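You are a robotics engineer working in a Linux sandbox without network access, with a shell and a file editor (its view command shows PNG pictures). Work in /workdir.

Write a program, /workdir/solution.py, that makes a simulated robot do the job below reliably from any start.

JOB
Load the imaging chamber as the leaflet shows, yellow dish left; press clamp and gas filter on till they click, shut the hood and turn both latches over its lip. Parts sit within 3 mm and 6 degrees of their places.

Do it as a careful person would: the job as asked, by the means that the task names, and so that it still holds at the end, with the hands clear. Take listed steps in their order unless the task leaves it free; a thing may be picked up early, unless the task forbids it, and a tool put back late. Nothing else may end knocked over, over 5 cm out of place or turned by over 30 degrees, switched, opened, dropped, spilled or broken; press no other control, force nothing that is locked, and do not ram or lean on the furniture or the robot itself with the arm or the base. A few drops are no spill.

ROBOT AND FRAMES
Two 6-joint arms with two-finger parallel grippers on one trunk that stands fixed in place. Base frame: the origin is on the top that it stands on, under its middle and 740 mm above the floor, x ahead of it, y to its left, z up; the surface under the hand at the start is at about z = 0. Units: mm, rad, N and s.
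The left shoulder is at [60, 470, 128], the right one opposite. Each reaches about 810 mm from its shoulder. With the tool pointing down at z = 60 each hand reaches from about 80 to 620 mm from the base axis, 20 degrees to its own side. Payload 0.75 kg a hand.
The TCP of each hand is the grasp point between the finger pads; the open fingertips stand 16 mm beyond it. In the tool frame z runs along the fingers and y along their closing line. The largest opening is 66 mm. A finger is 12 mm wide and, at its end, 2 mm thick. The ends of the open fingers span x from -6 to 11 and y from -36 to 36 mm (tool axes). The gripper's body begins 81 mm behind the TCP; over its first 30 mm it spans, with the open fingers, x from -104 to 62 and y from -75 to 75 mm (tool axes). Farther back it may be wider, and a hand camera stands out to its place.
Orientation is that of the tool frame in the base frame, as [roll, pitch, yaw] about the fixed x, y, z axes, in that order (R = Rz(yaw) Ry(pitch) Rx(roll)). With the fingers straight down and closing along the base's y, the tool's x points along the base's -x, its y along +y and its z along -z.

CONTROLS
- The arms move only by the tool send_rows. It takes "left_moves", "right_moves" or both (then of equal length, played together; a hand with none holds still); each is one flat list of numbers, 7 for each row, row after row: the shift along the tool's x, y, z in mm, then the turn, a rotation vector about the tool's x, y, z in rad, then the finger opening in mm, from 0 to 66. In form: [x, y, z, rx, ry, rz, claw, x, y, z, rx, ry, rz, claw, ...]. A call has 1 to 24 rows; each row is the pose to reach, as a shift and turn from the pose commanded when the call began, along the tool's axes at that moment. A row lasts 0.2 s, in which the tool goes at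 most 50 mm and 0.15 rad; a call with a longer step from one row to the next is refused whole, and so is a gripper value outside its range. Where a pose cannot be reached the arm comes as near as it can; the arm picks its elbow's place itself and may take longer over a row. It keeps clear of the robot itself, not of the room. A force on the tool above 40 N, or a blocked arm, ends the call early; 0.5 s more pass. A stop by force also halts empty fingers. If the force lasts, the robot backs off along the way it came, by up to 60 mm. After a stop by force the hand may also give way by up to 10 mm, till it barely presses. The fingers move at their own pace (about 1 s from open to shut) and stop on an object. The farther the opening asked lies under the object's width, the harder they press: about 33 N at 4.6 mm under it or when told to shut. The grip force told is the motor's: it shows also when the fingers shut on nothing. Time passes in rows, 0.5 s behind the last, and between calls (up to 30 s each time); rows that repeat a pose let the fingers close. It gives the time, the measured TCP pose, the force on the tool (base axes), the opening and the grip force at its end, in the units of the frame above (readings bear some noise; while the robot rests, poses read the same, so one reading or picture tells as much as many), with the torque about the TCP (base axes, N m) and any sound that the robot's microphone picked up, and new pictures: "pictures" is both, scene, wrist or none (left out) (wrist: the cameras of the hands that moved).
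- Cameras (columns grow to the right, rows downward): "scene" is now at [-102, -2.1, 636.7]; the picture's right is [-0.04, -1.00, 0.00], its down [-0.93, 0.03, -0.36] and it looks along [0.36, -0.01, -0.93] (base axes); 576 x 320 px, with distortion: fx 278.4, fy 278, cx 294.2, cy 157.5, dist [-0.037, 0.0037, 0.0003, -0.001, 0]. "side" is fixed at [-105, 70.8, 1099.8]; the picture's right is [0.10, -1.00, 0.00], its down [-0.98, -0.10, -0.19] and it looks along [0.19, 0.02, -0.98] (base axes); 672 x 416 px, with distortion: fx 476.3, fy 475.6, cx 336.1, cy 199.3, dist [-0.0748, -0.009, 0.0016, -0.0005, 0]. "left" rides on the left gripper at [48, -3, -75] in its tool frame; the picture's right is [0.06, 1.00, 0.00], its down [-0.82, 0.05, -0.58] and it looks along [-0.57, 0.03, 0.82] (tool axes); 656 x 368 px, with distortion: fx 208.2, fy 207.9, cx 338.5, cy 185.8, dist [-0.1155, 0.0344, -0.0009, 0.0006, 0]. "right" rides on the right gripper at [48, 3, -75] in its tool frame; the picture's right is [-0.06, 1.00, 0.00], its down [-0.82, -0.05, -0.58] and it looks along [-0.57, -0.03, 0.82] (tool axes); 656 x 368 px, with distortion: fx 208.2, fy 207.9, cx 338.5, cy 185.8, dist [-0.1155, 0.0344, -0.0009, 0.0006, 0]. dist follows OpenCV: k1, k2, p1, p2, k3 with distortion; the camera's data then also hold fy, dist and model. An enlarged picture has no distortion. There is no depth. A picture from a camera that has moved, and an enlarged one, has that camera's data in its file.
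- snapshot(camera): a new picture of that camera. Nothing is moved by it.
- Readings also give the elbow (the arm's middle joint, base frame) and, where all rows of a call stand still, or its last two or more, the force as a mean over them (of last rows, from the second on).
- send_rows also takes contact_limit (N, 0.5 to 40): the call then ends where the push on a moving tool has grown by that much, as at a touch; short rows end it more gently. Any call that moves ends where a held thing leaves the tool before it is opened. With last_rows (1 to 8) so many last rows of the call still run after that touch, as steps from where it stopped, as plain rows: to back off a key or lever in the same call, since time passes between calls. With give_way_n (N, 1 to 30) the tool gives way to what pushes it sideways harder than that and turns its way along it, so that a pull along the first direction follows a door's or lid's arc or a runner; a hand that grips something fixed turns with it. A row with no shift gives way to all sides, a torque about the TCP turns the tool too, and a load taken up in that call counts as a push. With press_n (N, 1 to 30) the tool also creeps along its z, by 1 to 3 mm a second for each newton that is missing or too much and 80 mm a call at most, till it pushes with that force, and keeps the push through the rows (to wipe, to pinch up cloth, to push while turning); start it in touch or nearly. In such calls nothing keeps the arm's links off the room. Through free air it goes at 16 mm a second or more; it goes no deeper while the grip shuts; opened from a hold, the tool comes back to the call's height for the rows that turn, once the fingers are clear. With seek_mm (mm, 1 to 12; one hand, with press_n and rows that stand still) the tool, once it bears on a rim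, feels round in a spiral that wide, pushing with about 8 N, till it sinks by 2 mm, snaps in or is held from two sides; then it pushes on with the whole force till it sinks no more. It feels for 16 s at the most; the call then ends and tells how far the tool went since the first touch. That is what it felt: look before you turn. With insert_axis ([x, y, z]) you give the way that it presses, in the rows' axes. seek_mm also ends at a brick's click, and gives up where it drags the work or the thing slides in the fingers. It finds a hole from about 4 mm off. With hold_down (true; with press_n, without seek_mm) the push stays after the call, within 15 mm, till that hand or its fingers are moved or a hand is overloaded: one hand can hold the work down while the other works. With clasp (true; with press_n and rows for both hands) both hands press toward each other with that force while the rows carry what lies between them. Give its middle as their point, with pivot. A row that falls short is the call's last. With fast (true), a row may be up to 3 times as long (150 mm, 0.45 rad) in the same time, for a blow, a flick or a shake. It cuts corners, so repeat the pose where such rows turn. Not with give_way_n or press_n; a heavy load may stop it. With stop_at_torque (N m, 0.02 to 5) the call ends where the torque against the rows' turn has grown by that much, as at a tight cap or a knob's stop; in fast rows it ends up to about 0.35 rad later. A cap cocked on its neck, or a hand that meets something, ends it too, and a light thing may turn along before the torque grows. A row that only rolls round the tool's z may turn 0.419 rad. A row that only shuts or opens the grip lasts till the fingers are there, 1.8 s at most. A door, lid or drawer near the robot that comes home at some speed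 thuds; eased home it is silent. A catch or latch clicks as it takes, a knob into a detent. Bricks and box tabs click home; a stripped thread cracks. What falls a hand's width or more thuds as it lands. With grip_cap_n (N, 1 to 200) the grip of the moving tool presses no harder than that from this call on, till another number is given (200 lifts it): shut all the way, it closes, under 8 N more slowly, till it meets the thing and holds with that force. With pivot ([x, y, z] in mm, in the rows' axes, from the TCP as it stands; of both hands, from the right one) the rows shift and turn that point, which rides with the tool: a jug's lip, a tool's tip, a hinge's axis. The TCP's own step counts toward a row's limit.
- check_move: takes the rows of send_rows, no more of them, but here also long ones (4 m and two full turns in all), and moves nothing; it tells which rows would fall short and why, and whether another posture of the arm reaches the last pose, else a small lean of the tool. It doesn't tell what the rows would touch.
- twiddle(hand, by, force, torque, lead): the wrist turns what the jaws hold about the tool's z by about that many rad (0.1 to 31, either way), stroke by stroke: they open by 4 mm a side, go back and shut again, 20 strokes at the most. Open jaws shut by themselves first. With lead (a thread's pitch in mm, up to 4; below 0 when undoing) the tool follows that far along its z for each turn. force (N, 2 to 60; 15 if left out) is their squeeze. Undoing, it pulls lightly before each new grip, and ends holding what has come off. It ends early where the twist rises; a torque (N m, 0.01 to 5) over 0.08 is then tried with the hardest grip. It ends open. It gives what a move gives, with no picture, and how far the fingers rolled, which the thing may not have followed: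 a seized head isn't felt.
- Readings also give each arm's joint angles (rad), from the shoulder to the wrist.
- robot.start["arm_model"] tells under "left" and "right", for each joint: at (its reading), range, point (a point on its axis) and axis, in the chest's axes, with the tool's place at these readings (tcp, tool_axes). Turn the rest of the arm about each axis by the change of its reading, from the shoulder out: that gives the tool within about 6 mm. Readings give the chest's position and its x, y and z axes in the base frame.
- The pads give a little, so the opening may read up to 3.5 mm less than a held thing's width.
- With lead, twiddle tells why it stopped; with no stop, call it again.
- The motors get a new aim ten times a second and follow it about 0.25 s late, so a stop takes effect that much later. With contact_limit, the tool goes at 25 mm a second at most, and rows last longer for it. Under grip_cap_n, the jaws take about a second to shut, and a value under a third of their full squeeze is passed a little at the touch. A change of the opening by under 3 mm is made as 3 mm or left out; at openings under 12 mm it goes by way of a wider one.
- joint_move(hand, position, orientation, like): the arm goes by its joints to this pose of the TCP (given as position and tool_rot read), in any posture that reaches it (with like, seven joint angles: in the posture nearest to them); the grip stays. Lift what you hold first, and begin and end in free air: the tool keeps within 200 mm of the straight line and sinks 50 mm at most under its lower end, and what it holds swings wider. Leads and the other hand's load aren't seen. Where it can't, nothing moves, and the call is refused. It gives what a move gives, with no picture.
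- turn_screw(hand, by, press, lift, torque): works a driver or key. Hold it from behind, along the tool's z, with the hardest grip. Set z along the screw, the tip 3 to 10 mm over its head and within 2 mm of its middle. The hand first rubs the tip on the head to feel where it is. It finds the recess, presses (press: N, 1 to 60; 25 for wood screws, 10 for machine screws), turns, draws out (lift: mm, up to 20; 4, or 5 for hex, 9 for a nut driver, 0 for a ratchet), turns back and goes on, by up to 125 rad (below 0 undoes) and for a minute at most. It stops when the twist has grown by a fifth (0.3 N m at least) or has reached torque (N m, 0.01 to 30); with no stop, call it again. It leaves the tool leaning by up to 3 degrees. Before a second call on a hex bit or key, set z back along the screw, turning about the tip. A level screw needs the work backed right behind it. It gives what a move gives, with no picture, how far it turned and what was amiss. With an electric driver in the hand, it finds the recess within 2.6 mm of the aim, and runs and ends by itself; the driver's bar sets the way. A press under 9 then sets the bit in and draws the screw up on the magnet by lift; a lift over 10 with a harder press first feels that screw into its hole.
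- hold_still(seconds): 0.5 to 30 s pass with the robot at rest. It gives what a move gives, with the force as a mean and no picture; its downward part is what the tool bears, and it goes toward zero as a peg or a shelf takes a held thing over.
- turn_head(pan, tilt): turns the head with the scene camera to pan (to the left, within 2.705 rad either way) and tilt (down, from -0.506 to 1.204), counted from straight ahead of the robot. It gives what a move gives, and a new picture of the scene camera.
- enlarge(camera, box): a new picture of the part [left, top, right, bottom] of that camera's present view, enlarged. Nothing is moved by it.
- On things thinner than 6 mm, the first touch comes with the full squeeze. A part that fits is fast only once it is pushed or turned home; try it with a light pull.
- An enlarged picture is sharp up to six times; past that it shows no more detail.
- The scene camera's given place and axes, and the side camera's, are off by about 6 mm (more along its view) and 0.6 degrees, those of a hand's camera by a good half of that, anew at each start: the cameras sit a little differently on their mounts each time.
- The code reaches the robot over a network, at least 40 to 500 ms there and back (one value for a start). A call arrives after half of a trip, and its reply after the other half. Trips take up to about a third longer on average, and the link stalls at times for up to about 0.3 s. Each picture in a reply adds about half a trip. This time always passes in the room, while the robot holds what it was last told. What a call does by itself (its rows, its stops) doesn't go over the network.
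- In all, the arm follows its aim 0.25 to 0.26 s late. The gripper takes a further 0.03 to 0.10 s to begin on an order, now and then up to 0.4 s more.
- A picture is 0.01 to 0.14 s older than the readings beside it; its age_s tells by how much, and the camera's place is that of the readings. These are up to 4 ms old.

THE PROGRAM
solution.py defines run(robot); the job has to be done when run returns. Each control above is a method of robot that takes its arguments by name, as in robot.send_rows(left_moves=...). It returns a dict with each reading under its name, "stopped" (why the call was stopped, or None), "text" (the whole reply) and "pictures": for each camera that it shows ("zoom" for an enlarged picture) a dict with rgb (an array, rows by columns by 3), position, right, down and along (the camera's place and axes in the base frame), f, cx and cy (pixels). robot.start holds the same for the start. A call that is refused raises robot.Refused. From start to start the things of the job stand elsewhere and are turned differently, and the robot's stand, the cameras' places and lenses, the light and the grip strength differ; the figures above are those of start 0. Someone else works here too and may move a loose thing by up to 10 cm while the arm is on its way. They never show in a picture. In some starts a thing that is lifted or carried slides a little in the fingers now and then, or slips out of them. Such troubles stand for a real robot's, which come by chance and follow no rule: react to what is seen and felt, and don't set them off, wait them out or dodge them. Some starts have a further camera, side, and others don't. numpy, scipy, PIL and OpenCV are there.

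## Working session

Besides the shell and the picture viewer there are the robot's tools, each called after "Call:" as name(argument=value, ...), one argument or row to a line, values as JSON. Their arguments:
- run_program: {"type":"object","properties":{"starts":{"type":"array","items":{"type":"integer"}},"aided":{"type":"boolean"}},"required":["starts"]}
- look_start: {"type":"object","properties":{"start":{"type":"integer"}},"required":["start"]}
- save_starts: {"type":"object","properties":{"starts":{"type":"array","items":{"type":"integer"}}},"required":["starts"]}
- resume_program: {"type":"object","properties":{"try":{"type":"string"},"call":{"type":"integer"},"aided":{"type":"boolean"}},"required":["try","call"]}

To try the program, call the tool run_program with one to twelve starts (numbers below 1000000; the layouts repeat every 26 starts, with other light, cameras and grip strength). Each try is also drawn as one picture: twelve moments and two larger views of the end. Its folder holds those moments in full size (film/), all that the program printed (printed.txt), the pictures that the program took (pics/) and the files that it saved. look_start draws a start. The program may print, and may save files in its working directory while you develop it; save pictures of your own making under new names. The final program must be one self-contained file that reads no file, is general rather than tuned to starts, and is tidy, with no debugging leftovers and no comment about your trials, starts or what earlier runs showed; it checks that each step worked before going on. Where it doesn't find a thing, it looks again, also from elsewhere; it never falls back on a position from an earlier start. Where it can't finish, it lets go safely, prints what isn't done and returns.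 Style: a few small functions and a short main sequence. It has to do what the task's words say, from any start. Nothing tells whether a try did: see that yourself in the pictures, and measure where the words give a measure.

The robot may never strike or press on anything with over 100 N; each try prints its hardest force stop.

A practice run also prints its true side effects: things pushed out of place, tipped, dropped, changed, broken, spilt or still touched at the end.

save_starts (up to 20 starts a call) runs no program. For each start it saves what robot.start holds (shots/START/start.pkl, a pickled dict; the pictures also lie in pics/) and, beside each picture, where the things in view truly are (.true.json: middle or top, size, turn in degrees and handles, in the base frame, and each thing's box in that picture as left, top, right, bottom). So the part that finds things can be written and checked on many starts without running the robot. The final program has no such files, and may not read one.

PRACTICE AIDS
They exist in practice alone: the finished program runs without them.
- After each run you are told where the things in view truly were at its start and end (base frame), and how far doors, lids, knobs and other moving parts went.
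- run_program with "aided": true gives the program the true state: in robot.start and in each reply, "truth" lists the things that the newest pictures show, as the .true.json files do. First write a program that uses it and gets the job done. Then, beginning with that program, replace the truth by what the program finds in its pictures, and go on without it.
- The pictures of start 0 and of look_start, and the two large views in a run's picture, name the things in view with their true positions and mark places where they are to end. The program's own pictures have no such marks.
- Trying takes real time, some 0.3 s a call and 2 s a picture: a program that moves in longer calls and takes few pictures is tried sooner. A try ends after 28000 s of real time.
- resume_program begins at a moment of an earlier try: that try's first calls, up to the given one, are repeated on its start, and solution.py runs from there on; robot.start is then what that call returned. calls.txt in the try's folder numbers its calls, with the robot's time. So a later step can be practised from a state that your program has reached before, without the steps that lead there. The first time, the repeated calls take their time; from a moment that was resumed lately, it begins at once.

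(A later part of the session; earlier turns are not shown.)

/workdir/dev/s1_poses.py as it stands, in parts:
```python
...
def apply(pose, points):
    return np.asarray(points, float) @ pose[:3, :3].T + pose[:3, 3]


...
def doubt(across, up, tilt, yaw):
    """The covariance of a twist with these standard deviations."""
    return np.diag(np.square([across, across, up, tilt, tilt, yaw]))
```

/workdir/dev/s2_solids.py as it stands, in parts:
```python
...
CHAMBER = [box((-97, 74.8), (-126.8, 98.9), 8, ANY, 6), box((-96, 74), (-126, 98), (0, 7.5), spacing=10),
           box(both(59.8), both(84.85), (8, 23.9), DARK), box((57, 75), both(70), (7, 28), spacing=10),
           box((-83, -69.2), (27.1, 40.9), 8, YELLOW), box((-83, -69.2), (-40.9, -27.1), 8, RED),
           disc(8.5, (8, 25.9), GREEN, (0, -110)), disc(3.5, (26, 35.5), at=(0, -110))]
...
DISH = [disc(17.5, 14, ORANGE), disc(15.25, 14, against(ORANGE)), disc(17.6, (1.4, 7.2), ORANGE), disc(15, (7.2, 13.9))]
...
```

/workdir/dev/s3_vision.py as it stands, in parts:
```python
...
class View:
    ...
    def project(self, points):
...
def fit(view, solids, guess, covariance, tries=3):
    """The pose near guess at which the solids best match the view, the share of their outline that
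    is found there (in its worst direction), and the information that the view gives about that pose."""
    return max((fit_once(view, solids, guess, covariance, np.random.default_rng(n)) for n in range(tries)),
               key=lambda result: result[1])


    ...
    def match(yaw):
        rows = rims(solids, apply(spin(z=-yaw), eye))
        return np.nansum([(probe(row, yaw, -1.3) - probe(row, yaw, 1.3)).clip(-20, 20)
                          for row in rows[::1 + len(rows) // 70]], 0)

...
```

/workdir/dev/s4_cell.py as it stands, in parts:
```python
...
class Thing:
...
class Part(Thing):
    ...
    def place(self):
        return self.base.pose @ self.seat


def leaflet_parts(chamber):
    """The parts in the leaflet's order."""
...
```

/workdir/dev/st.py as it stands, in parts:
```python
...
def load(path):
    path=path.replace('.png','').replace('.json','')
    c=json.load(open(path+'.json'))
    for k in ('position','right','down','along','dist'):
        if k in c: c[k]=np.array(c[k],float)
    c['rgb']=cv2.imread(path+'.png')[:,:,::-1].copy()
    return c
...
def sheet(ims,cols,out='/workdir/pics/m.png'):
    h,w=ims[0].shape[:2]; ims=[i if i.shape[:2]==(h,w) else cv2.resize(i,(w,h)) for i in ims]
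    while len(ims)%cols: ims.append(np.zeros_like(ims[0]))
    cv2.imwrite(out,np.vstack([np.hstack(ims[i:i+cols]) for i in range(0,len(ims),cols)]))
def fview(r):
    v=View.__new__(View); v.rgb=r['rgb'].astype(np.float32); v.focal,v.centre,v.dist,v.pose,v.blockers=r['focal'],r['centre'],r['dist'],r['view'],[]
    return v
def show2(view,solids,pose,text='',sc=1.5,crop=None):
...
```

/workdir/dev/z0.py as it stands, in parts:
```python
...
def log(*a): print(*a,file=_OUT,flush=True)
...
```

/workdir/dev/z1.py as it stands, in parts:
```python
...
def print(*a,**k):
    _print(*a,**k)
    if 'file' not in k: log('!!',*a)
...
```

View /workdir/pics/m.png

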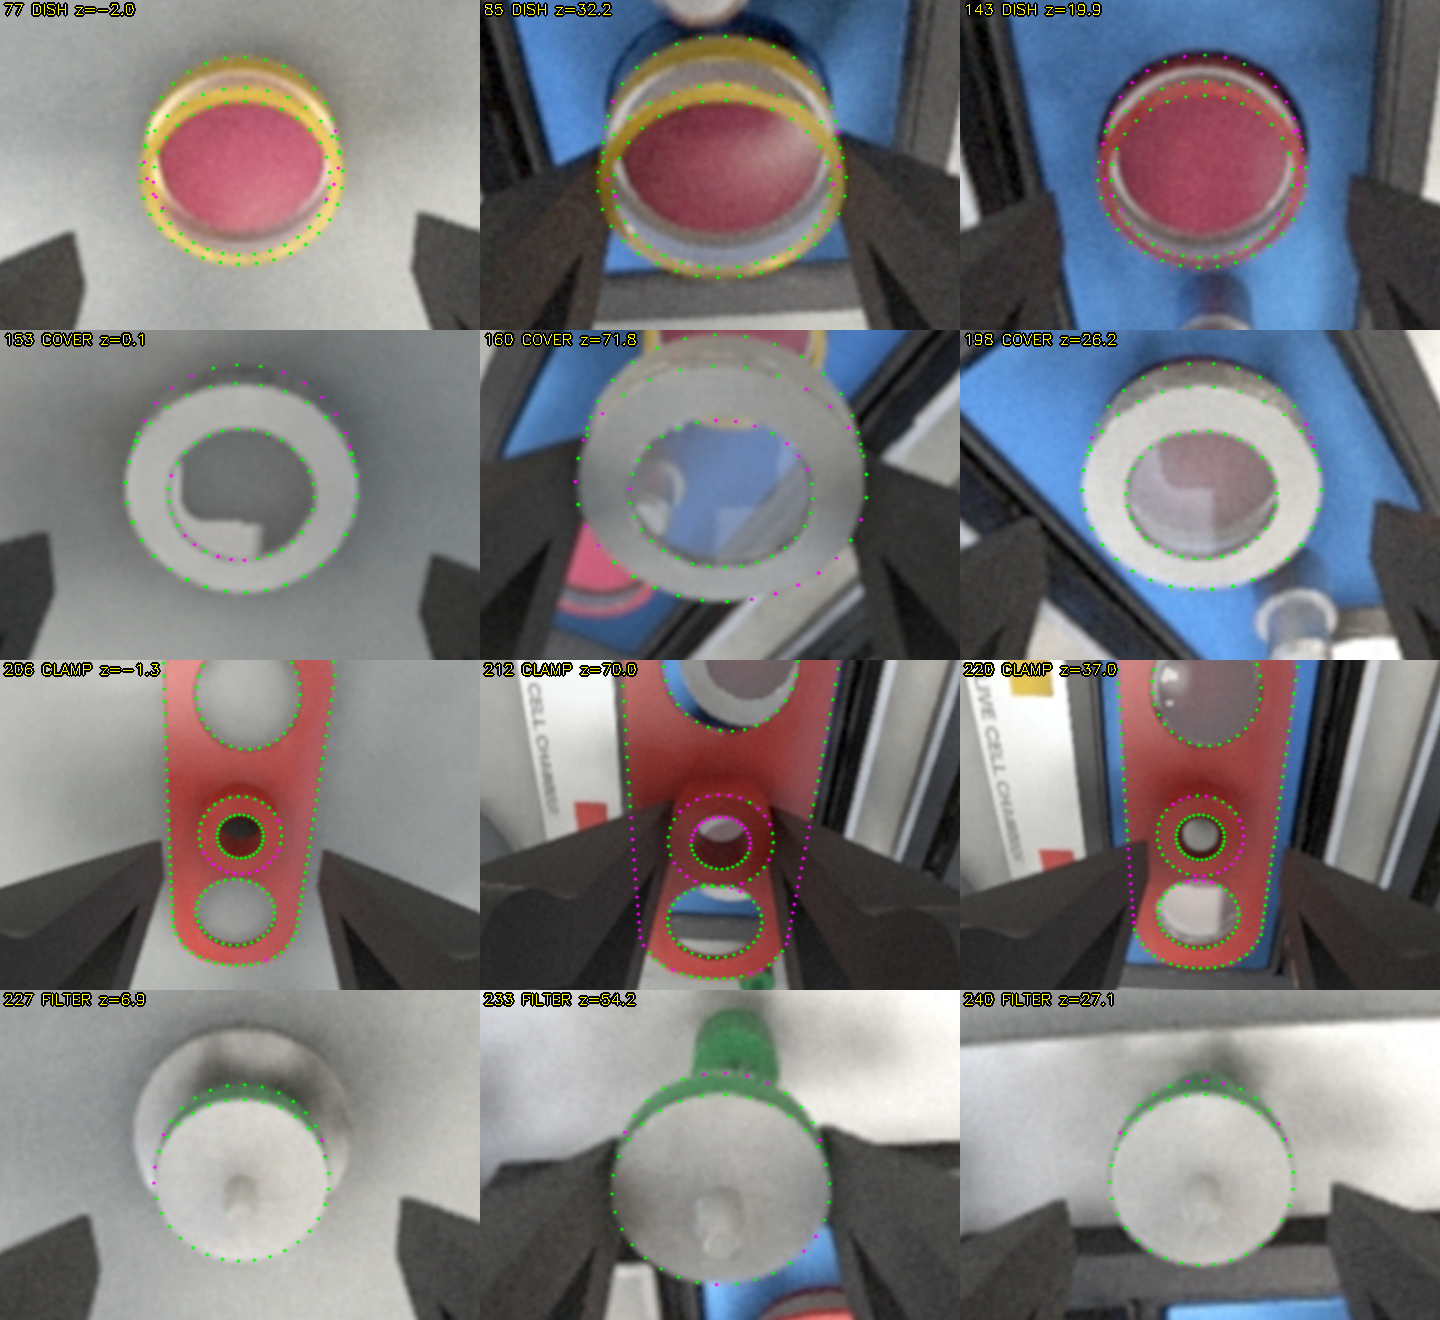

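```bash
cd /workdir/dev; cat > v3.py <<'EOF'
from st import *
RUNS=['027_start1','027_start2','027_start5','027_start6','027_start7','025_start3','025_start4','025_start1','025_start2']
import re
def seated(run):
    L=pickle.load(open(f'../runs/{run}/fits.pkl','rb')); T=open(f'../runs/{run}/log.txt').read().split('\n'); out=[]; step=None
    for i,l in enumerate(T):
        if l.startswith('>> load'): step=l[8:]
        if l.startswith('>> let_go') and step:
            ns=[]
            for m in T[i+1:i+12]:
                k=re.match(r'\s+fit (\d+) (\w+)',m)
                if k: ns.append(int(k[1]))
                if m.startswith('   offset'): out.append((step,L[ns[0]],L[ns[1]])); break
    return out
if __name__=='__main__':
  res={}
  for run in RUNS:
    parts=None
    for step,mk,r in seated(run):
        if parts is None:
            ch=Thing('c',CHAMBER); ch.pose=mk['guess']; parts={p.name:p for p in leaflet_parts(ch)}
            for p in parts.values(): p.pose=p.place()
        p=parts[step]; v=fview(r); solids=globals()[r['name']]
        pose,q,_=fit(v,solids,p.pose,doubt(2,2,.03,.02))
        d=(pose-p.pose)[:3,3]; ray=p.pose[:3,3]-v.pose[:3,3]; h=ray[:2]/np.linalg.norm(ray[:2])
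        res.setdefault(r['name'],[]).append([d[:2]@h,d[0]*h[1]-d[1]*h[0],d[2],*(d@ch.pose[:3,:3])[:2],np.linalg.norm(ray),q,np.degrees(np.arccos(pose[2,2]))])
  for k,a in res.items():
    a=np.array(a); print(k,len(a),'away,side,up,cx,cy,dist,q,tilt',np.median(a,0),'sd',a.std(0))
EOF
python3 v3.py
```

```text
TROUGH 8 away,side,up,cx,cy,dist,q,tilt [ -0.15   0.05  -0.39  -0.21   0.08 133.98   0.86   1.46] sd [0.47 0.16 0.44 0.22 0.46 3.19 0.05 0.24]
CARRIER 8 away,side,up,cx,cy,dist,q,tilt [  0.1   -0.19   0.19   0.22  -0.13 132.74   0.69   0.18] sd [0.19 0.42 0.13 0.4  0.18 3.01 0.03 0.05]
DISH 15 away,side,up,cx,cy,dist,q,tilt [ -0.15   0.32   1.53   0.36  -0.09 125.96   0.77   1.13] sd [0.33 0.42 0.26 0.4  0.32 3.29 0.03 0.34]
COVER 14 away,side,up,cx,cy,dist,q,tilt [  1.6    0.47   0.15   0.8    1.41 122.5    0.94   0.48] sd [0.62 0.66 0.35 0.44 1.32 3.3  0.05 0.18]
CLAMP 7 away,side,up,cx,cy,dist,q,tilt [ -0.06  -0.77   0.09   0.75   0.07 126.69   0.83   0.24] sd [0.35 0.53 0.18 0.52 0.36 3.17 0.04 0.11]
FILTER 7 away,side,up,cx,cy,dist,q,tilt [  0.44   0.11   1.41   0.14   0.46 132.54   0.76   0.18] sd [0.1  0.19 0.27 0.17 0.1  2.56 0.05 0.11]
```

```bash
cd /workdir; python3 - <<'EOF'
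import json,glob
f=glob.glob('shots/*/pics/*scene*.true.json')[0] if glob.glob('shots/*/pics/*scene*.true.json') else glob.glob('**/*.true.json',recursive=True)[0]
print(f)
d=json.load(open(f))
for t in (d if isinstance(d,list) else d.get('things',d)): print(t)
EOF
ls runs/027_start2 | grep -v fit_; cat runs/027_start2/printed.txt | head -30; ls runs/027_start2/pics | head
```

```text
shots/3/pics/000_scene.true.json
{'name': 'wick trough', 'centre': [265.0, 300.0, 10.0], 'size': [140.0, 24.0, 19.0], 'yaw': -97.0, 'tilt': 0, 'foot_top_z': [0.0, 19.0], 'box': [180, 107, 230, 126]}
{'name': 'dish carrier', 'centre': [182.0, 221.0, 17.0], 'size': [140.0, 60.0, 34.0], 'yaw': -89.0, 'tilt': 0, 'foot_top_z': [0.0, 34.0], 'box': [199, 133, 253, 158]}
{'name': 'imaging dish', 'centre': [36.0, -205.0, 7.0], 'size': [35.0, 35.0, 14.0], 'yaw': -103.0, 'tilt': 0, 'foot_top_z': [0.0, 14.0], 'box': [379, 206, 395, 222]}
{'name': 'dish cover', 'centre': [188.0, -158.0, 5.0], 'size': [41.0, 41.0, 10.0], 'yaw': -61.0, 'tilt': 0, 'foot_top_z': [0.0, 10.0], 'box': [359, 148, 375, 164]}
{'name': 'imaging dish', 'centre': [144.0, -238.0, 7.0], 'size': [35.0, 35.0, 14.0], 'yaw': -88.0, 'tilt': 0, 'foot_top_z': [0.0, 14.0], 'box': [390, 167, 405, 181]}
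{'name': 'dish cover', 'centre': [241.0, -289.0, 5.0], 'size': [41.0, 41.0, 10.0], 'yaw': -81.0, 'tilt': 0, 'foot_top_z': [0.0, 10.0], 'box': [406, 135, 422, 150]}
{'name': 'dish clamp', 'centre': [15.0, 191.0, 8.0], 'size': [114.0, 44.0, 16.0], 'yaw': -75.0, 'tilt': 0, 'foot_top_z': [0.0, 17.0], 'box': [202, 196, 248, 219]}
{'name': 'gas filter', 'centre': [341.0, -243.0, 24.0], 'size': [30.0, 30.0, 32.0], 'yaw': -113.0, 'tilt': 0, 'foot_top_z': [8.0, 40.0], 'box': [391, 101, 403, 112]}
{'name': 'chamber hood', 'centre': [316.0, 20.0, 85.0], 'handles': [[337.0, 20.0, 148.0]], 'moves': 'turns', 'axis': [0.0, 1.0, 0.0], 'pivot': [278.0, 20.0, 24.0], 'now': 105.0, 'shut_open': [0.0, 105.0], 'box': [271, 64, 342, 120]}
{'name': 'right hood latch', 'centre': [137.0, -36.0, 38.0], 'handles': [[137.0, -35.0, 42.0]], 'moves': 'turns', 'axis': [0.0, 0.0, 1.0], 'pivot': [137.0, -35.0, 29.0], 'now': 0.0, 'shut_open': [90.0, 0.0], 'box': [315, 162, 327, 169]}
{'name': 'leaflet', 'centre': [455.0, 329.0, 133.0], 'size': [420.0, 193.0, 265.0], 'yaw': -98.0, 'tilt': 0, 'foot_top_z': [0.0, 265.0], 'box': [113, -13, 283, 104]}
{'name': 'left hood latch', 'centre': [137.0, 76.0, 38.0], 'handles': [[137.0, 75.0, 42.0]], 'moves': 'turns', 'axis': [0.0, 0.0, -1.0], 'pivot': [137.0, 75.0, 29.0], 'now': 0.0, 'shut_open': [90.0, 0.0], 'box': [271, 158, 283, 164]}
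{'name': 'filter peg', 'centre': [341.0, -243.0, 7.0], 'size': [43.0, 43.0, 14.0], 'yaw': -113.0, 'tilt': 0, 'foot_top_z': [0.0, 14.0], 'box': [387, 103, 403, 117]}
calls.txt
film
film.png
fits.pkl
log.txt
pics
printed.txt
solution.py
the red dish is not where it was
000_left.json
000_left.png
000_right.json
000_right.png
000_scene.json
000_scene.png
000_side.json
000_side.png
004_left.json
004_left.png
```

```bash
cd /workdir; for r in 027_start1 027_start2 027_start5 027_start6 027_start7 025_start3 025_start4; do echo == $r; python3 - $r <<'EOF'
import sys,re
T=open(f'runs/{sys.argv[1]}/log.txt').read().split('\n'); step=''; last=''; miss=''
for i,l in enumerate(T):
    if l.startswith('>> load'): step=l[8:]
    if l.startswith('   offset'): last=l[10:]
    if l.startswith('   plan'): plan=l.split()[1]+' '+l.split()[-2]
    if l.startswith('>> lower') and ('dish' in step and 'cover' not in step or 'trough' in step):
        aft=[m for m in T[i+1:i+40] if m.startswith('   offset')][0][10:]
        j=[k for k in range(i+1,i+40) if T[k].startswith('   offset')][0]
        print('%-11s'%step,plan,'|',last,'->',aft,'W' if any('wiggled' in m for m in T[i:j]) else '')
EOF
done
```

```text
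== 027_start1
trough      left -90.0 | 0.39 -2.32 [ 0.2  0.  -2.4] [-0.  -0.2 -0.2] -> 1.42 4.63 [ 0.9 -0.6  2. ] [-2.2  0.1 -0.3] W
trough      left -90.0 | 0.89 1.14 [-0.7 -0.4  0.8] [0.2 0.3 0. ] -> 0.92 -0.26 [ 0.8  0.2 -0.7] [-0.3 -0.1 -0.1] W
yellow dish right 90.0 | 0.77 -0.57 [-0.7 -0.4 -0.6] [-0.6  0.2 -0.3] -> 1.14 3.37 [ 0.7 -0.9  3.4] [ 1.6  0.3 -0.2] W
yellow dish right 90.0 | 0.89 0.37 [-0.2 -0.9  0.4] [-0.4  0.   0.1] -> 0.99 3.00 [ 0.6 -0.8  3. ] [ 0.8 -0.1 -0.2] W
yellow dish right 90.0 | 0.43 -0.68 [-0.3  0.3 -0.7] [ 0.3 -0.1 -0.1] -> 0.84 1.09 [0.8 0.1 1.1] [-0.2 -0.3 -0.3] W
red dish    right 75.0 | 0.52 0.18 [-0.1  0.5  0.2] [-0.2  0.2  0.1] -> 0.64 2.45 [ 0.4 -0.5  2.5] [ 1.7 -0.5 -0.1] W
red dish    right 75.0 | 0.45 -0.24 [ 0.2  0.4 -0.2] [ 0.5 -0.1 -0.1] -> 0.66 0.74 [0.5 0.4 0.7] [-0.   0.1 -0.1] W
== 027_start2
trough      left -90.0 | 0.29 -1.59 [-0.   0.1 -1.7] [ 0.1 -0.1 -0.2] -> 0.39 -0.36 [ 0.3 -0.2 -0.5] [-0.1 -0.1 -0.1] 
yellow dish right 90.0 | 0.87 -0.26 [ 0.7  0.5 -0.3] [-0.1 -0.1  0. ] -> 0.56 2.06 [ 0.2 -0.5  2.1] [ 1.6 -0.4  0. ] W
yellow dish right 90.0 | 0.53 -0.51 [-0.5  0.1 -0.5] [-0.2  0.3 -0.1] -> 0.71 2.87 [ 0.2 -0.7  2.9] [ 1.6 -0.3  0.1] W
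yellow dish right 90.0 | 0.11 -0.42 [ 0.1  0.1 -0.4] [ 0.1 -0.   0.2] -> 0.14 0.95 [ 0.1 -0.1  0.9] [-0.4 -0.  -0.2] 
red dish    right 90.0 | 0.11 -0.09 [-0.  -0.1 -0.1] [-0.   0.2 -0.2] -> 0.94 0.32 [0.5 0.8 0.3] [-0.   0.2 -0.1] 
== 027_start5
trough      left -90.0 | 0.94 -0.88 [ 0.3  0.4 -1. ] [ 0.1 -0.2  0.4] -> 1.29 4.52 [ 1.1 -0.5  1.4] [-2.5 -0.1 -0. ] W
trough      left -90.0 | 0.71 -1.74 [ 0.3  0.6 -2.1] [ 0.3  0.  -0. ] -> 1.66 -0.23 [ 1.3 -0.3 -0.9] [-0.4 -0.5 -0.2] W
yellow dish right 90.0 | 0.36 0.52 [-0.1  0.4  0.5] [-0.4  0.2 -0. ] -> 0.44 0.68 [0.3 0.3 0.7] [ 0.5 -0.4  0.1] 
red dish    right 60.0 | 0.45 -0.65 [ 0.  -0.5 -0.6] [-0.3  0.4  0.1] -> 0.83 0.40 [-0.1  0.8  0.4] [-0.1  0.2 -0.3] 
== 027_start6
trough      left -91.0 | 0.31 -0.28 [ 0.   0.3 -0.5] [ 0.2 -0.  -0.1] -> 1.38 -0.77 [ 0.6 -1.2 -1.1] [-0.2 -0.2  0. ] 
yellow dish right 89.0 | 0.83 1.49 [ 0.8 -0.   1.5] [-0.1 -0.1  0. ] -> 0.67 0.56 [0.6 0.2 0.6] [-0.1 -0.2 -0. ] 
red dish    right 89.0 | 0.55 -0.07 [ 0.5 -0.2 -0.1] [-0.6 -0.1  0.1] -> 0.89 0.67 [0.3 0.8 0.7] [-0.3 -0.3  0. ] 
== 027_start7
trough      left -90.0 | 0.89 -1.92 [-0.8 -0.2 -2.3] [ 0.3 -0.1 -0. ] -> 1.26 4.13 [ 0.7 -0.8  1.3] [-2.3  0.4 -0.2] 
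trough      left -90.0 | 0.76 -0.97 [-0.6  0.2 -1. ] [ 0.   0.1 -0.1] -> 2.02 3.88 [ 1.2 -1.4  1.2] [-2.1 -0.5 -0.1] W
trough      left -90.0 | 0.16 -0.10 [-0.  -0.1 -0.2] [-0.1  0.   0. ] -> 1.53 -0.75 [ 0.8 -1.  -1.1] [-0.3 -0.3 -0.2] 
yellow dish right 90.0 | 0.83 0.40 [ 0.  -0.8  0.4] [-0.9  0.2 -0. ] -> 0.92 3.39 [0.5 0.8 3.4] [ 2.3 -0.4 -0.4] W
yellow dish right 90.0 | 0.78 0.27 [0.5 0.6 0.3] [ 0.4 -0.3 -0.1] -> 0.22 1.05 [0.2 0.1 1.1] [-0.3 -0.2 -0.2] 
red dish    right 60.0 | 0.46 -0.29 [-0.4 -0.3 -0.3] [-0.   0.5 -0.1] -> 0.40 0.67 [-0.   0.4  0.7] [-0.4  0.3  0.2] 
== 025_start3
trough      left 0.0 | 0.82 -2.54 [-0.5  0.6 -2.9] [0.2 0.3 0. ] -> 0.79 -0.41 [ 0.7 -0.1 -0.8] [-0.3 -0.   0. ] 
yellow dish right 270.0 | 0.78 0.16 [ 0.7 -0.3  0.2] [-0.3 -0.2  0.1] -> 0.54 1.15 [ 0.5 -0.   1.2] [-0.7  0.   0.1] 
red dish    right 239.99999999999997 | 0.78 -0.12 [ 0.5 -0.6 -0.1] [-0.5 -0.  -0.1] -> 0.84 0.65 [-0.2  0.8  0.6] [-0.1  0.4 -0. ] 
== 025_start4
trough      left 180.0 | 0.65 -0.96 [-0.2  0.5 -1. ] [ 0.   0.  -0.1] -> 0.91 -0.59 [ 0.8 -0.4 -1.1] [-0.4  0.1 -0. ] 
yellow dish right 270.0 | 0.27 0.36 [-0.3  0.   0.4] [0.2 0.1 0.1] -> 0.47 0.43 [0.1 0.5 0.4] [ 0.1 -0.  -0. ] 
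red dish    right 239.99999999999997 | 0.88 -0.93 [-0.7 -0.5 -0.9] [-0.4  0.2 -0.2] -> 1.37 0.13 [0.1 1.4 0.1] [ 0.  -0.1  0.3] 
```

```bash
cd /workdir; cat runs/028_start27/printed.txt | cut -c1-220; echo; cat runs/029_start27/printed.txt | cut -c1-220; grep -n -B32 -A6 thud runs/027_start7/log.txt | cut -c1-200 | tail -22; cat runs/027_start7/calls.txt | head -5
```

```text
0 A [0.2 0.3 0.3] -> [0.2 0.2 0.4] 1s 
0 B [0.3 0.1 0.4] -> [0.3 0.1 0.5] 1s 
0 C [ 0.1 -0.2  2.1] -> [0.3 0.4 0.4] 11s (['stopped in row 3 (right hand): it sank and bears again, or is held from two sides; the commanded pose is now the measured one'], 'stopped in row 3 (right hand): it sank and be
60 A [0.3 0.6 2.7] -> [0.4 0.2 0.5] 16s [-2.9, -21.4, -1.2]
60 B [0.6 0.9 2.6] -> [0.4 0.2 0.5] 18s [-2.7, -20.8, -1.2]
60 C [1.3 3.2 4.2] -> [ 0.7 -0.2 -1.1] 18s ([], None, [-3.5, -11.6, 9.4])
120 A [0.  0.6 2.9] -> [0.2 0.1 0.6] 16s [-0.2, 0.9, 5.4]
120 B [0.1 1.6 3.7] -> [0.1 1.3 3.7] 15s [-1.2, -6.4, 2.4]
120 C [0.1 1.  3.7] -> [-0.   0.4  0.4] 18s ([], None, [0.1, -32.1, 12.8])
180 A [-0.1 -0.2  2.5] -> [0.  1.1 3.2] 16s [-1.3, -17.3, -0.2]
180 B [-0.   0.1  0.8] -> [-0.  -0.   0.9] 1s 
180 C [-0.   0.1  2.7] -> [-0.2  0.5  0.9] 18s ([], None, [3.3, 9.7, 12.4])
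240 A [-0.2  0.2  0.8] -> [-0.2  0.   1. ] 1s 
240 B [-0.3 -1.3  1.2] -> [-0.3 -1.3  1.2] 1s 
240 C [-0.2 -1.3  0.9] -> [-0.2 -1.4  1.1] 1s 
300 A [ 0.4 -0.6  0.2] -> [ 0.5 -0.6  0.3] 1s 
300 B [ 0.6 -0.3  0.1] -> [ 0.6 -0.3  0.1] 1s 
300 C [ 0.3 -1.2  0.6] -> [ 0.3 -1.3  0.8] 1s 

0 D [3.9 4.2 4.3] -> [3.8 3.7 4.3] 17s (np.float64(8.5), [-1.3, -9.4, 9.6], '4.7 4.4 4.4 4.4 4.3 4.3 4.3 4.4')
0 E [0.3 0.2 0.4] -> [0.3 0.  0.6] 1s 
45 D [2.5 4.9 4.2] -> [2.4 5.6 4.4] 17s (np.float64(4.0), [-2.3, -13.3, 5.0], '4.5 4.5 4.4 4.6 4.4 4.6 4.6 4.6')
45 E [2.3 3.8 4.4] -> [2.7 5.  4.4] 17s (np.float64(2.5), [-2.9, -16.4, 4.9], '4.4 4.5 4.3 4.5 4.2 4.4 4.3 4.4')
90 D [0.2 5.1 4.3] -> [1.2 4.5 4.8] 17s (np.float64(2.5), [-0.7, -11.3, -3.7], '4.6 4.4 4.5 4.5 4.3 4.3 4.3 4.7')
90 E [0.3 4.1 4.3] -> [0.3 3.2 4.4] 17s (np.float64(2.5), [-3.9, -20.5, 3.0], '3.3 2.5 2.7 2.4 2.6 2.9 2.7 2.9')
135 D [-1.7  4.6  4.4] -> [0.  3.3 4.2] 17s (np.float64(4.0), [-2.0, -20.8, 5.6], '4.6 4.3 4.6 3.7 3.7 3.7 3.4 3.4')
135 E [-1.2  3.4  4.3] -> [-1.1  4.   4.5] 17s (np.float64(5.5), [-2.4, -20.8, 4.8], '4.5 4.4 4.4 4.2 4.4 4.4 4.3 4.3')
180 D [-2.3  1.6  4.1] -> [-2.2  1.   4.1] 17s (np.float64(4.0), [-3.1, -23.1, 3.3], '4.5 4.5 4.4 4.4 4.4 4.4 4.4 4.2')
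180 E [-3.  -0.8  4. ] -> [-0.5 -0.5  1.5] 17s (np.float64(1.0), [-0.9, -8.7, 4.0], '2.4 1.0 0.8 0.9 0.7 1.0 0.7 0.8')
225 D [-0.3 -0.3  0.1] -> [-0.3 -0.1  0.2] 1s 
225 E [-0.4 -1.3  0.4] -> [-0.4 -1.3  0.5] 1s 
270 D [0.6 0.7 0.1] -> [0.5 0.5 0.3] 1s 
270 E [ 0.2 -0.7  0.6] -> [ 0.2 -0.7  0.7] 1s 
315 D [ 0.5  0.5 -0.1] -> [ 0.5  0.4 -0.1] 1s 
315 E [0.8 0.1 0.3] -> [0.7 0.1 0.5] 1s 
827->> shut_hood
828-left t=748 rows 1 at [240.8 466.6 258.6] F [-2.1 -0.2 -2.7] open 49.9 
829-left t=755 rows 26 at [330.   15.9 206.9] F [-8.1 17.8 -7.8] open 49.9 
830-left t=756 rows 1 at [330.1  15.6 206.7] F [-8.9 16.8 -6.7] open 49.9 
831-    fit 221 marks q=0.71 n=97 d=[0.3 2.  1.1] [0.1 0.1 0.2]
832-  look err [-0.2  0.1 -0.8 -0.6 -1.1  0.7] [-12.9  -1.9  -3.2]
833-left t=760 rows 9 at [328.3  15.5 172.7] F [  7.8 -16.6   3.1] open 49.9 
834-left t=762 rows 7 at [328.7  15.9 175.5] F [  9.1 -20.1   3.9] open 49.9 
835-  settled miss [0.6 0.2 1.7] [ 0.  -0.2 -0.1] sag [  0.6 -20.2  -9.8   2.1   1.7  -1.2]
836-left t=763 rows 1 at [328.7  16.  175.7] F [  8.6 -18.6   3.3] open 49.9 
837-    fit 222 marks q=0.76 n=101 d=[ 0.  -0.5  0.1] [-0.1  0.  -0. ]
838-  look err [-0.2  0.  -0.7 -0.5 -1.1  0.7] [-13.   -1.9  -3.1]
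839-left t=766 rows 7 at [328.8  16.2 161.7] F [  9.2 -18.3   3.3] open 49.9 
840-  settled miss [ 0.5 -0.2  0.5] [ 0.1 -0.2 -0.1] sag [  0.3 -19.5 -11.5   3.9   2.5  -0.1]
841-left t=768 rows 1 at [329.   15.9 160.8] F [  5.7 -12.8  -0.2] open 32.0 
842:left t=780 rows 47 at [135.5  16.   59.5] F [-0.4  0.6  8. ] open 32.0  heard: thud
843->> let_go
844-left t=781 rows 1 at [136.   16.2  59.5] F [ 0.3  3.8 -0.8] open 39.1 
845-left t=783 rows 7 at [136.5  15.3  84. ] F [ 0.2 -3.6 -7.3] open 39.1 
846-left t=785 rows 4 at [136.4  15.9 124.3] F [ 1.4 -1.6 -7.1] open 39.1 
847-left t=786 rows 1 at [136.4  15.1 125.4] F [ 0.4 -1.6 -6.4] open 39.1 
848-    fit 223 marks q=0.63 n=554 d=[ 0.1  0.8 -0.9] [ 0.2  0.1 -0.2]
1 4.3 s send_rows
2 5.4 s joint_move
3 6.5 s send_rows
4 11.5 s send_rows
5 12.6 s joint_move
```

```bash
cd /workdir; python3 - <<'EOF'
for run,name,k in (('027_start1','yellow dish',3),('027_start2','yellow dish',1),('027_start7','trough',2)):
    T=open(f'runs/{run}/log.txt').read().split('\n'); step=''; n=0
    for i,l in enumerate(T):
        if l.startswith('>> load'): step=l[8:]
        if l.startswith('>> lower') and step==name and n<k:
            n+=1; j=[k for k in range(i+1,i+40) if T[k].startswith('   offset')][0]
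            b=[m for m in T[i-12:i] if 'rows' in m][-1]
            print(run,name); print('\n'.join(m[:110] for m in [b]+T[i+1:j+1] if 'rows' in m or 'offset' in m))
EOF
```

```text
027_start1 yellow dish
right t=280 rows 1 at [145.3  59.7  49.7] F [0.8 4.2 3.3] open 33.2 
right t=282 rows 6 at [146.1  59.9  44.6] F [ 2.3 20.   1.7] open 33.2 
right t=283 rows 1 at [146.1  59.9  44.7] F [ 1.7 10.1 -1.3] open 33.2 
right t=284 rows 1 at [146.1  59.9  44.7] F [ 1.3 13.3  2. ] open 33.2 
right t=285 rows 1 at [146.1  60.   44.7] F [ 1.9 15.1  5.5] open 33.2 
right t=286 rows 1 at [146.   60.   44.7] F [ 0.9 13.2  6. ] open 33.2 
right t=286 rows 1 at [146.1  59.8  44.5] F [ 1.7 14.2  6.3] open 33.2 
right t=287 rows 1 at [146.   59.8  44.5] F [ 0.5 13.1  8.3] open 33.2 
right t=288 rows 1 at [146.   59.8  44.6] F [ 1.1 11.5  8.7] open 33.2 
right t=288 rows 1 at [146.   59.8  44.6] F [ 1.1 10.1  8.9] open 33.2 
right t=289 rows 1 at [146.   59.8  44.6] F [ 0.8  8.2 11.4] open 33.2 
right t=290 rows 1 at [146.   59.8  44.6] F [ 0.4  5.2 13.2] open 33.2 
right t=295 rows 20 at [145.9  59.9  44.6] F [ -1.4 -11.1   6.9] open 33.2 
right t=295 rows 1 at [145.9  59.9  44.6] F [-2.3 -6.1  9.4] open 33.2 
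right t=296 rows 1 at [145.9  59.9  44.6] F [-0.2 -1.8 12.3] open 33.2 
right t=297 rows 1 at [145.9  59.9  44.6] F [-0.9  0.7 16.1] open 33.2 
right t=301 rows 20 at [146.   59.9  44.5] F [ -2.8 -12.8  11.7] open 33.0 
right t=302 rows 2 at [146.6  59.1  44.2] F [ 0.9  1.8 -4.7] open 33.0 
right t=303 rows 1 at [146.6  59.1  44.5] F [-0.1  0.9 -5.5] open 33.0 
>> offset yellow dish
   offset 1.14 3.37 [ 0.7 -0.9  3.4] [ 1.6  0.3 -0.2]
027_start1 yellow dish
right t=310 rows 1 at [145.8  59.5  49.9] F [ 0.3 -6.   2.7] open 33.0 
right t=312 rows 6 at [145.7  60.8  45.4] F [ 2.  10.7  8.7] open 33.0 
right t=313 rows 1 at [145.7  60.7  45.3] F [-0.4  0.2  9.1] open 33.0 
right t=314 rows 1 at [145.8  60.7  45.2] F [ 0.   5.1 13.2] open 33.0 
right t=319 rows 20 at [145.9  59.7  44.3] F [-1.1 -2.9 10. ] open 33.0 
right t=319 rows 1 at [145.9  59.7  44.3] F [-0.3 -2.9 11.1] open 33.0 
right t=320 rows 1 at [146.   59.7  44.3] F [-0.2  1.1 13.8] open 33.0 
right t=321 rows 1 at [145.9  59.7  44.3] F [-1.   2.4 17.2] open 33.0 
right t=325 rows 20 at [146.1  59.6  44.2] F [ -1.9 -16.7  12.3] open 33.0 
right t=326 rows 2 at [146.1  59.6  44.2] F [ 0.7 -3.3  4.3] open 33.0 
right t=327 rows 1 at [146.2  59.5  44.2] F [-0.2 -2.8  4.4] open 33.0 
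>> offset yellow dish
   offset 0.99 3.00 [ 0.6 -0.8  3. ] [ 0.8 -0.1 -0.2]
027_start1 yellow dish
right t=336 rows 1 at [145.3  60.5  48.6] F [0.9 3.3 3.9] open 33.0 
right t=338 rows 6 at [145.8  60.4  44.7] F [1.  5.9 7.5] open 33.0 
right t=339 rows 1 at [146.1  60.   43.6] F [0.2 5.7 8.7] open 33.0 
right t=340 rows 1 at [146.1  60.   43.5] F [1.7 9.2 9. ] open 33.0 
right t=340 rows 1 at [146.2  60.2  43.1] F [ 1.8  8.  11.8] open 33.0 
right t=341 rows 1 at [146.   60.3  43.2] F [ 1.   8.4 12.9] open 33.0 
right t=346 rows 20 at [146.2  60.4  43.2] F [ -2.3 -17.2   7.5] open 33.0 
right t=347 rows 1 at [146.2  60.4  43.2] F [-0.6 -1.5 11.6] open 33.0 
right t=347 rows 1 at [146.2  60.4  43.2] F [ -2.2 -11.9  12.1] open 33.0 
right t=348 rows 1 at [146.2  60.4  43.1] F [-0.2  3.5 16.9] open 33.0 
right t=353 rows 20 at [146.2  60.4  43.1] F [-1.5 -5.6 16. ] open 33.0 
right t=354 rows 2 at [146.3  60.3  43.1] F [ 1.4 12.6  7.7] open 33.0 
right t=354 rows 1 at [146.3  60.3  43.1] F [ 1.4 12.4  7.2] open 33.0 
>> offset yellow dish
   offset 0.84 1.09 [0.8 0.1 1.1] [-0.2 -0.3 -0.3]
027_start2 yellow dish
right t=234 rows 1 at [142.  106.9  49.5] F [-0.5 -5.9  2.5] open 33.3 
right t=237 rows 6 at [142.1 107.9  45.2] F [ 2.3 12.8  7.2] open 33.3 
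right t=238 rows 1 at [141.8 107.9  44.7] F [1.8 9.3 7.2] open 33.3 
right t=238 rows 1 at [141.4 107.7  43.9] F [1.3 8.5 9.3] open 33.3 
right t=239 rows 1 at [141.4 107.6  43.5] F [ 1.7 11.8 11.1] open 33.3 
right t=240 rows 1 at [141.4 107.5  43.4] F [ 1.6 10.9 12.5] open 33.3 
right t=245 rows 20 at [141.4 107.3  43.4] F [ -3.6 -16.7   4.3] open 33.3 
right t=246 rows 1 at [141.4 107.3  43.4] F [ -1.9 -11.9   8.8] open 33.3 
right t=247 rows 1 at [141.3 107.3  43.5] F [-0.8 -7.6 11.7] open 33.3 
right t=248 rows 1 at [141.3 107.3  43.5] F [-0.5 -7.4 13. ] open 33.3 
right t=249 rows 1 at [141.3 107.4  43.5] F [ 0.2 -4.6 15.9] open 33.3 
right t=254 rows 20 at [141.2 107.5  43.3] F [ 1.8  5.7 16.5] open 33.3 
right t=255 rows 2 at [141.2 107.4  43.4] F [2.  6.9 6.1] open 33.3 
right t=256 rows 1 at [141.3 107.4  43.5] F [1.4 6.6 5.9] open 33.3 
>> offset yellow dish
   offset 0.56 2.06 [ 0.2 -0.5  2.1] [ 1.6 -0.4  0. ]
027_start7 trough
left t=107 rows 1 at [234.4  11.5  55. ] F [ 1.8 -2.8  2.6] open 23.0 
left t=110 rows 6 at [235.3  11.1  50. ] F [-0.3 -1.8  4.5] open 23.0 
left t=111 rows 1 at [235.5  11.3  49.5] F [-0.9  0.1  7.2] open 23.0 
left t=112 rows 1 at [235.9  11.3  48.4] F [-0.8  1.4  6.9] open 23.0 
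left t=114 rows 1 at [236.3  11.7  47.3] F [-0.3  2.   6.6] open 23.0 
left t=115 rows 1 at [236.1  11.9  46. ] F [-0.7  4.5  6.5] open 23.0 
left t=116 rows 1 at [236.2  11.9  45.9] F [-0.1  2.2 12.7] open 23.0 
left t=117 rows 1 at [236.2  11.9  45.9] F [-0.2  1.  13.5] open 23.0 
left t=118 rows 1 at [236.2  11.9  45.9] F [-2.1  3.1 15.3] open 23.0 
left t=119 rows 2 at [236.3  11.9  45.9] F [-1.8  4.7  4.3] open 23.0 
left t=120 rows 1 at [236.3  12.   45.9] F [-1.4  4.9  3.8] open 23.0 
>> offset trough
   offset 1.26 4.13 [ 0.7 -0.8  1.3] [-2.3  0.4 -0.2]
027_start7 trough
left t=131 rows 1 at [234.8  10.8  55.4] F [ 0.3 -3.4  2.7] open 23.0 
left t=134 rows 7 at [234.9   9.6  49.6] F [-1.2  2.8  5.5] open 23.0 
left t=135 rows 1 at [235.1   9.7  48.9] F [-0.3  4.2  6.7] open 23.0 
left t=136 rows 1 at [235.6  10.2  46.8] F [ 0.1 -0.5  6.1] open 23.0 
left t=137 rows 1 at [235.7  10.2  46.6] F [-1.4  4.   8.4] open 23.0 
left t=138 rows 1 at [235.7  10.4  46. ] F [-1.4  2.1 10.3] open 23.0 
left t=139 rows 1 at [235.8  10.4  46. ] F [-2.   3.3 10.5] open 23.0 
left t=140 rows 1 at [235.8  10.4  45.9] F [-0.1 -0.7 13.6] open 23.0 
left t=145 rows 20 at [235.9  10.6  45.7] F [-1.7  2.6 13.8] open 23.0 
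left t=146 rows 1 at [235.9  10.6  45.7] F [-3.8  9.3 13.6] open 23.0 
left t=147 rows 1 at [236.   10.6  45.7] F [-4.4  8.6 16.1] open 23.0 
left t=152 rows 20 at [236.1  10.8  45.6] F [-2.1  4.8 17. ] open 23.0 
left t=154 rows 2 at [236.1  10.8  45.6] F [-1.7  3.8  4.1] open 23.0 
left t=154 rows 1 at [236.1  10.8  45.6] F [-0.7  3.8  4.7] open 23.0 
>> offset trough
   offset 2.02 3.88 [ 1.2 -1.4  1.2] [-2.1 -0.5 -0.1]
```

```bash
cd /workdir/dev; cat > v4.py <<'EOF'
from st import *
import re
ims=[]
for run,name in (('027_start1','yellow dish'),('027_start2','yellow dish')):
    L=pickle.load(open(f'../runs/{run}/fits.pkl','rb'))
    T=open(f'../runs/{run}/log.txt').read().split('\n'); step=''
    for i,l in enumerate(T):
        if l.startswith('>> load'): step=l[8:]
        if l.startswith('>> lower') and step==name:
            n=[int(m.split()[1]) for m in T[i+1:i+40] if m.startswith('    fit') and 'DISH' in m][0]
            r=L[n]; v=fview(r); c=v.project(apply(r['pose'],(0,0,6)))[0]
            ims.append(show2(v,DISH,r['pose'],f'{run} {n} z={r["pose"][2,3]:.1f}',sc=4.5,crop=(c,(520,480))))
sheet(ims,3)
EOF
python3 v4.py
```

```text
(no output)
```

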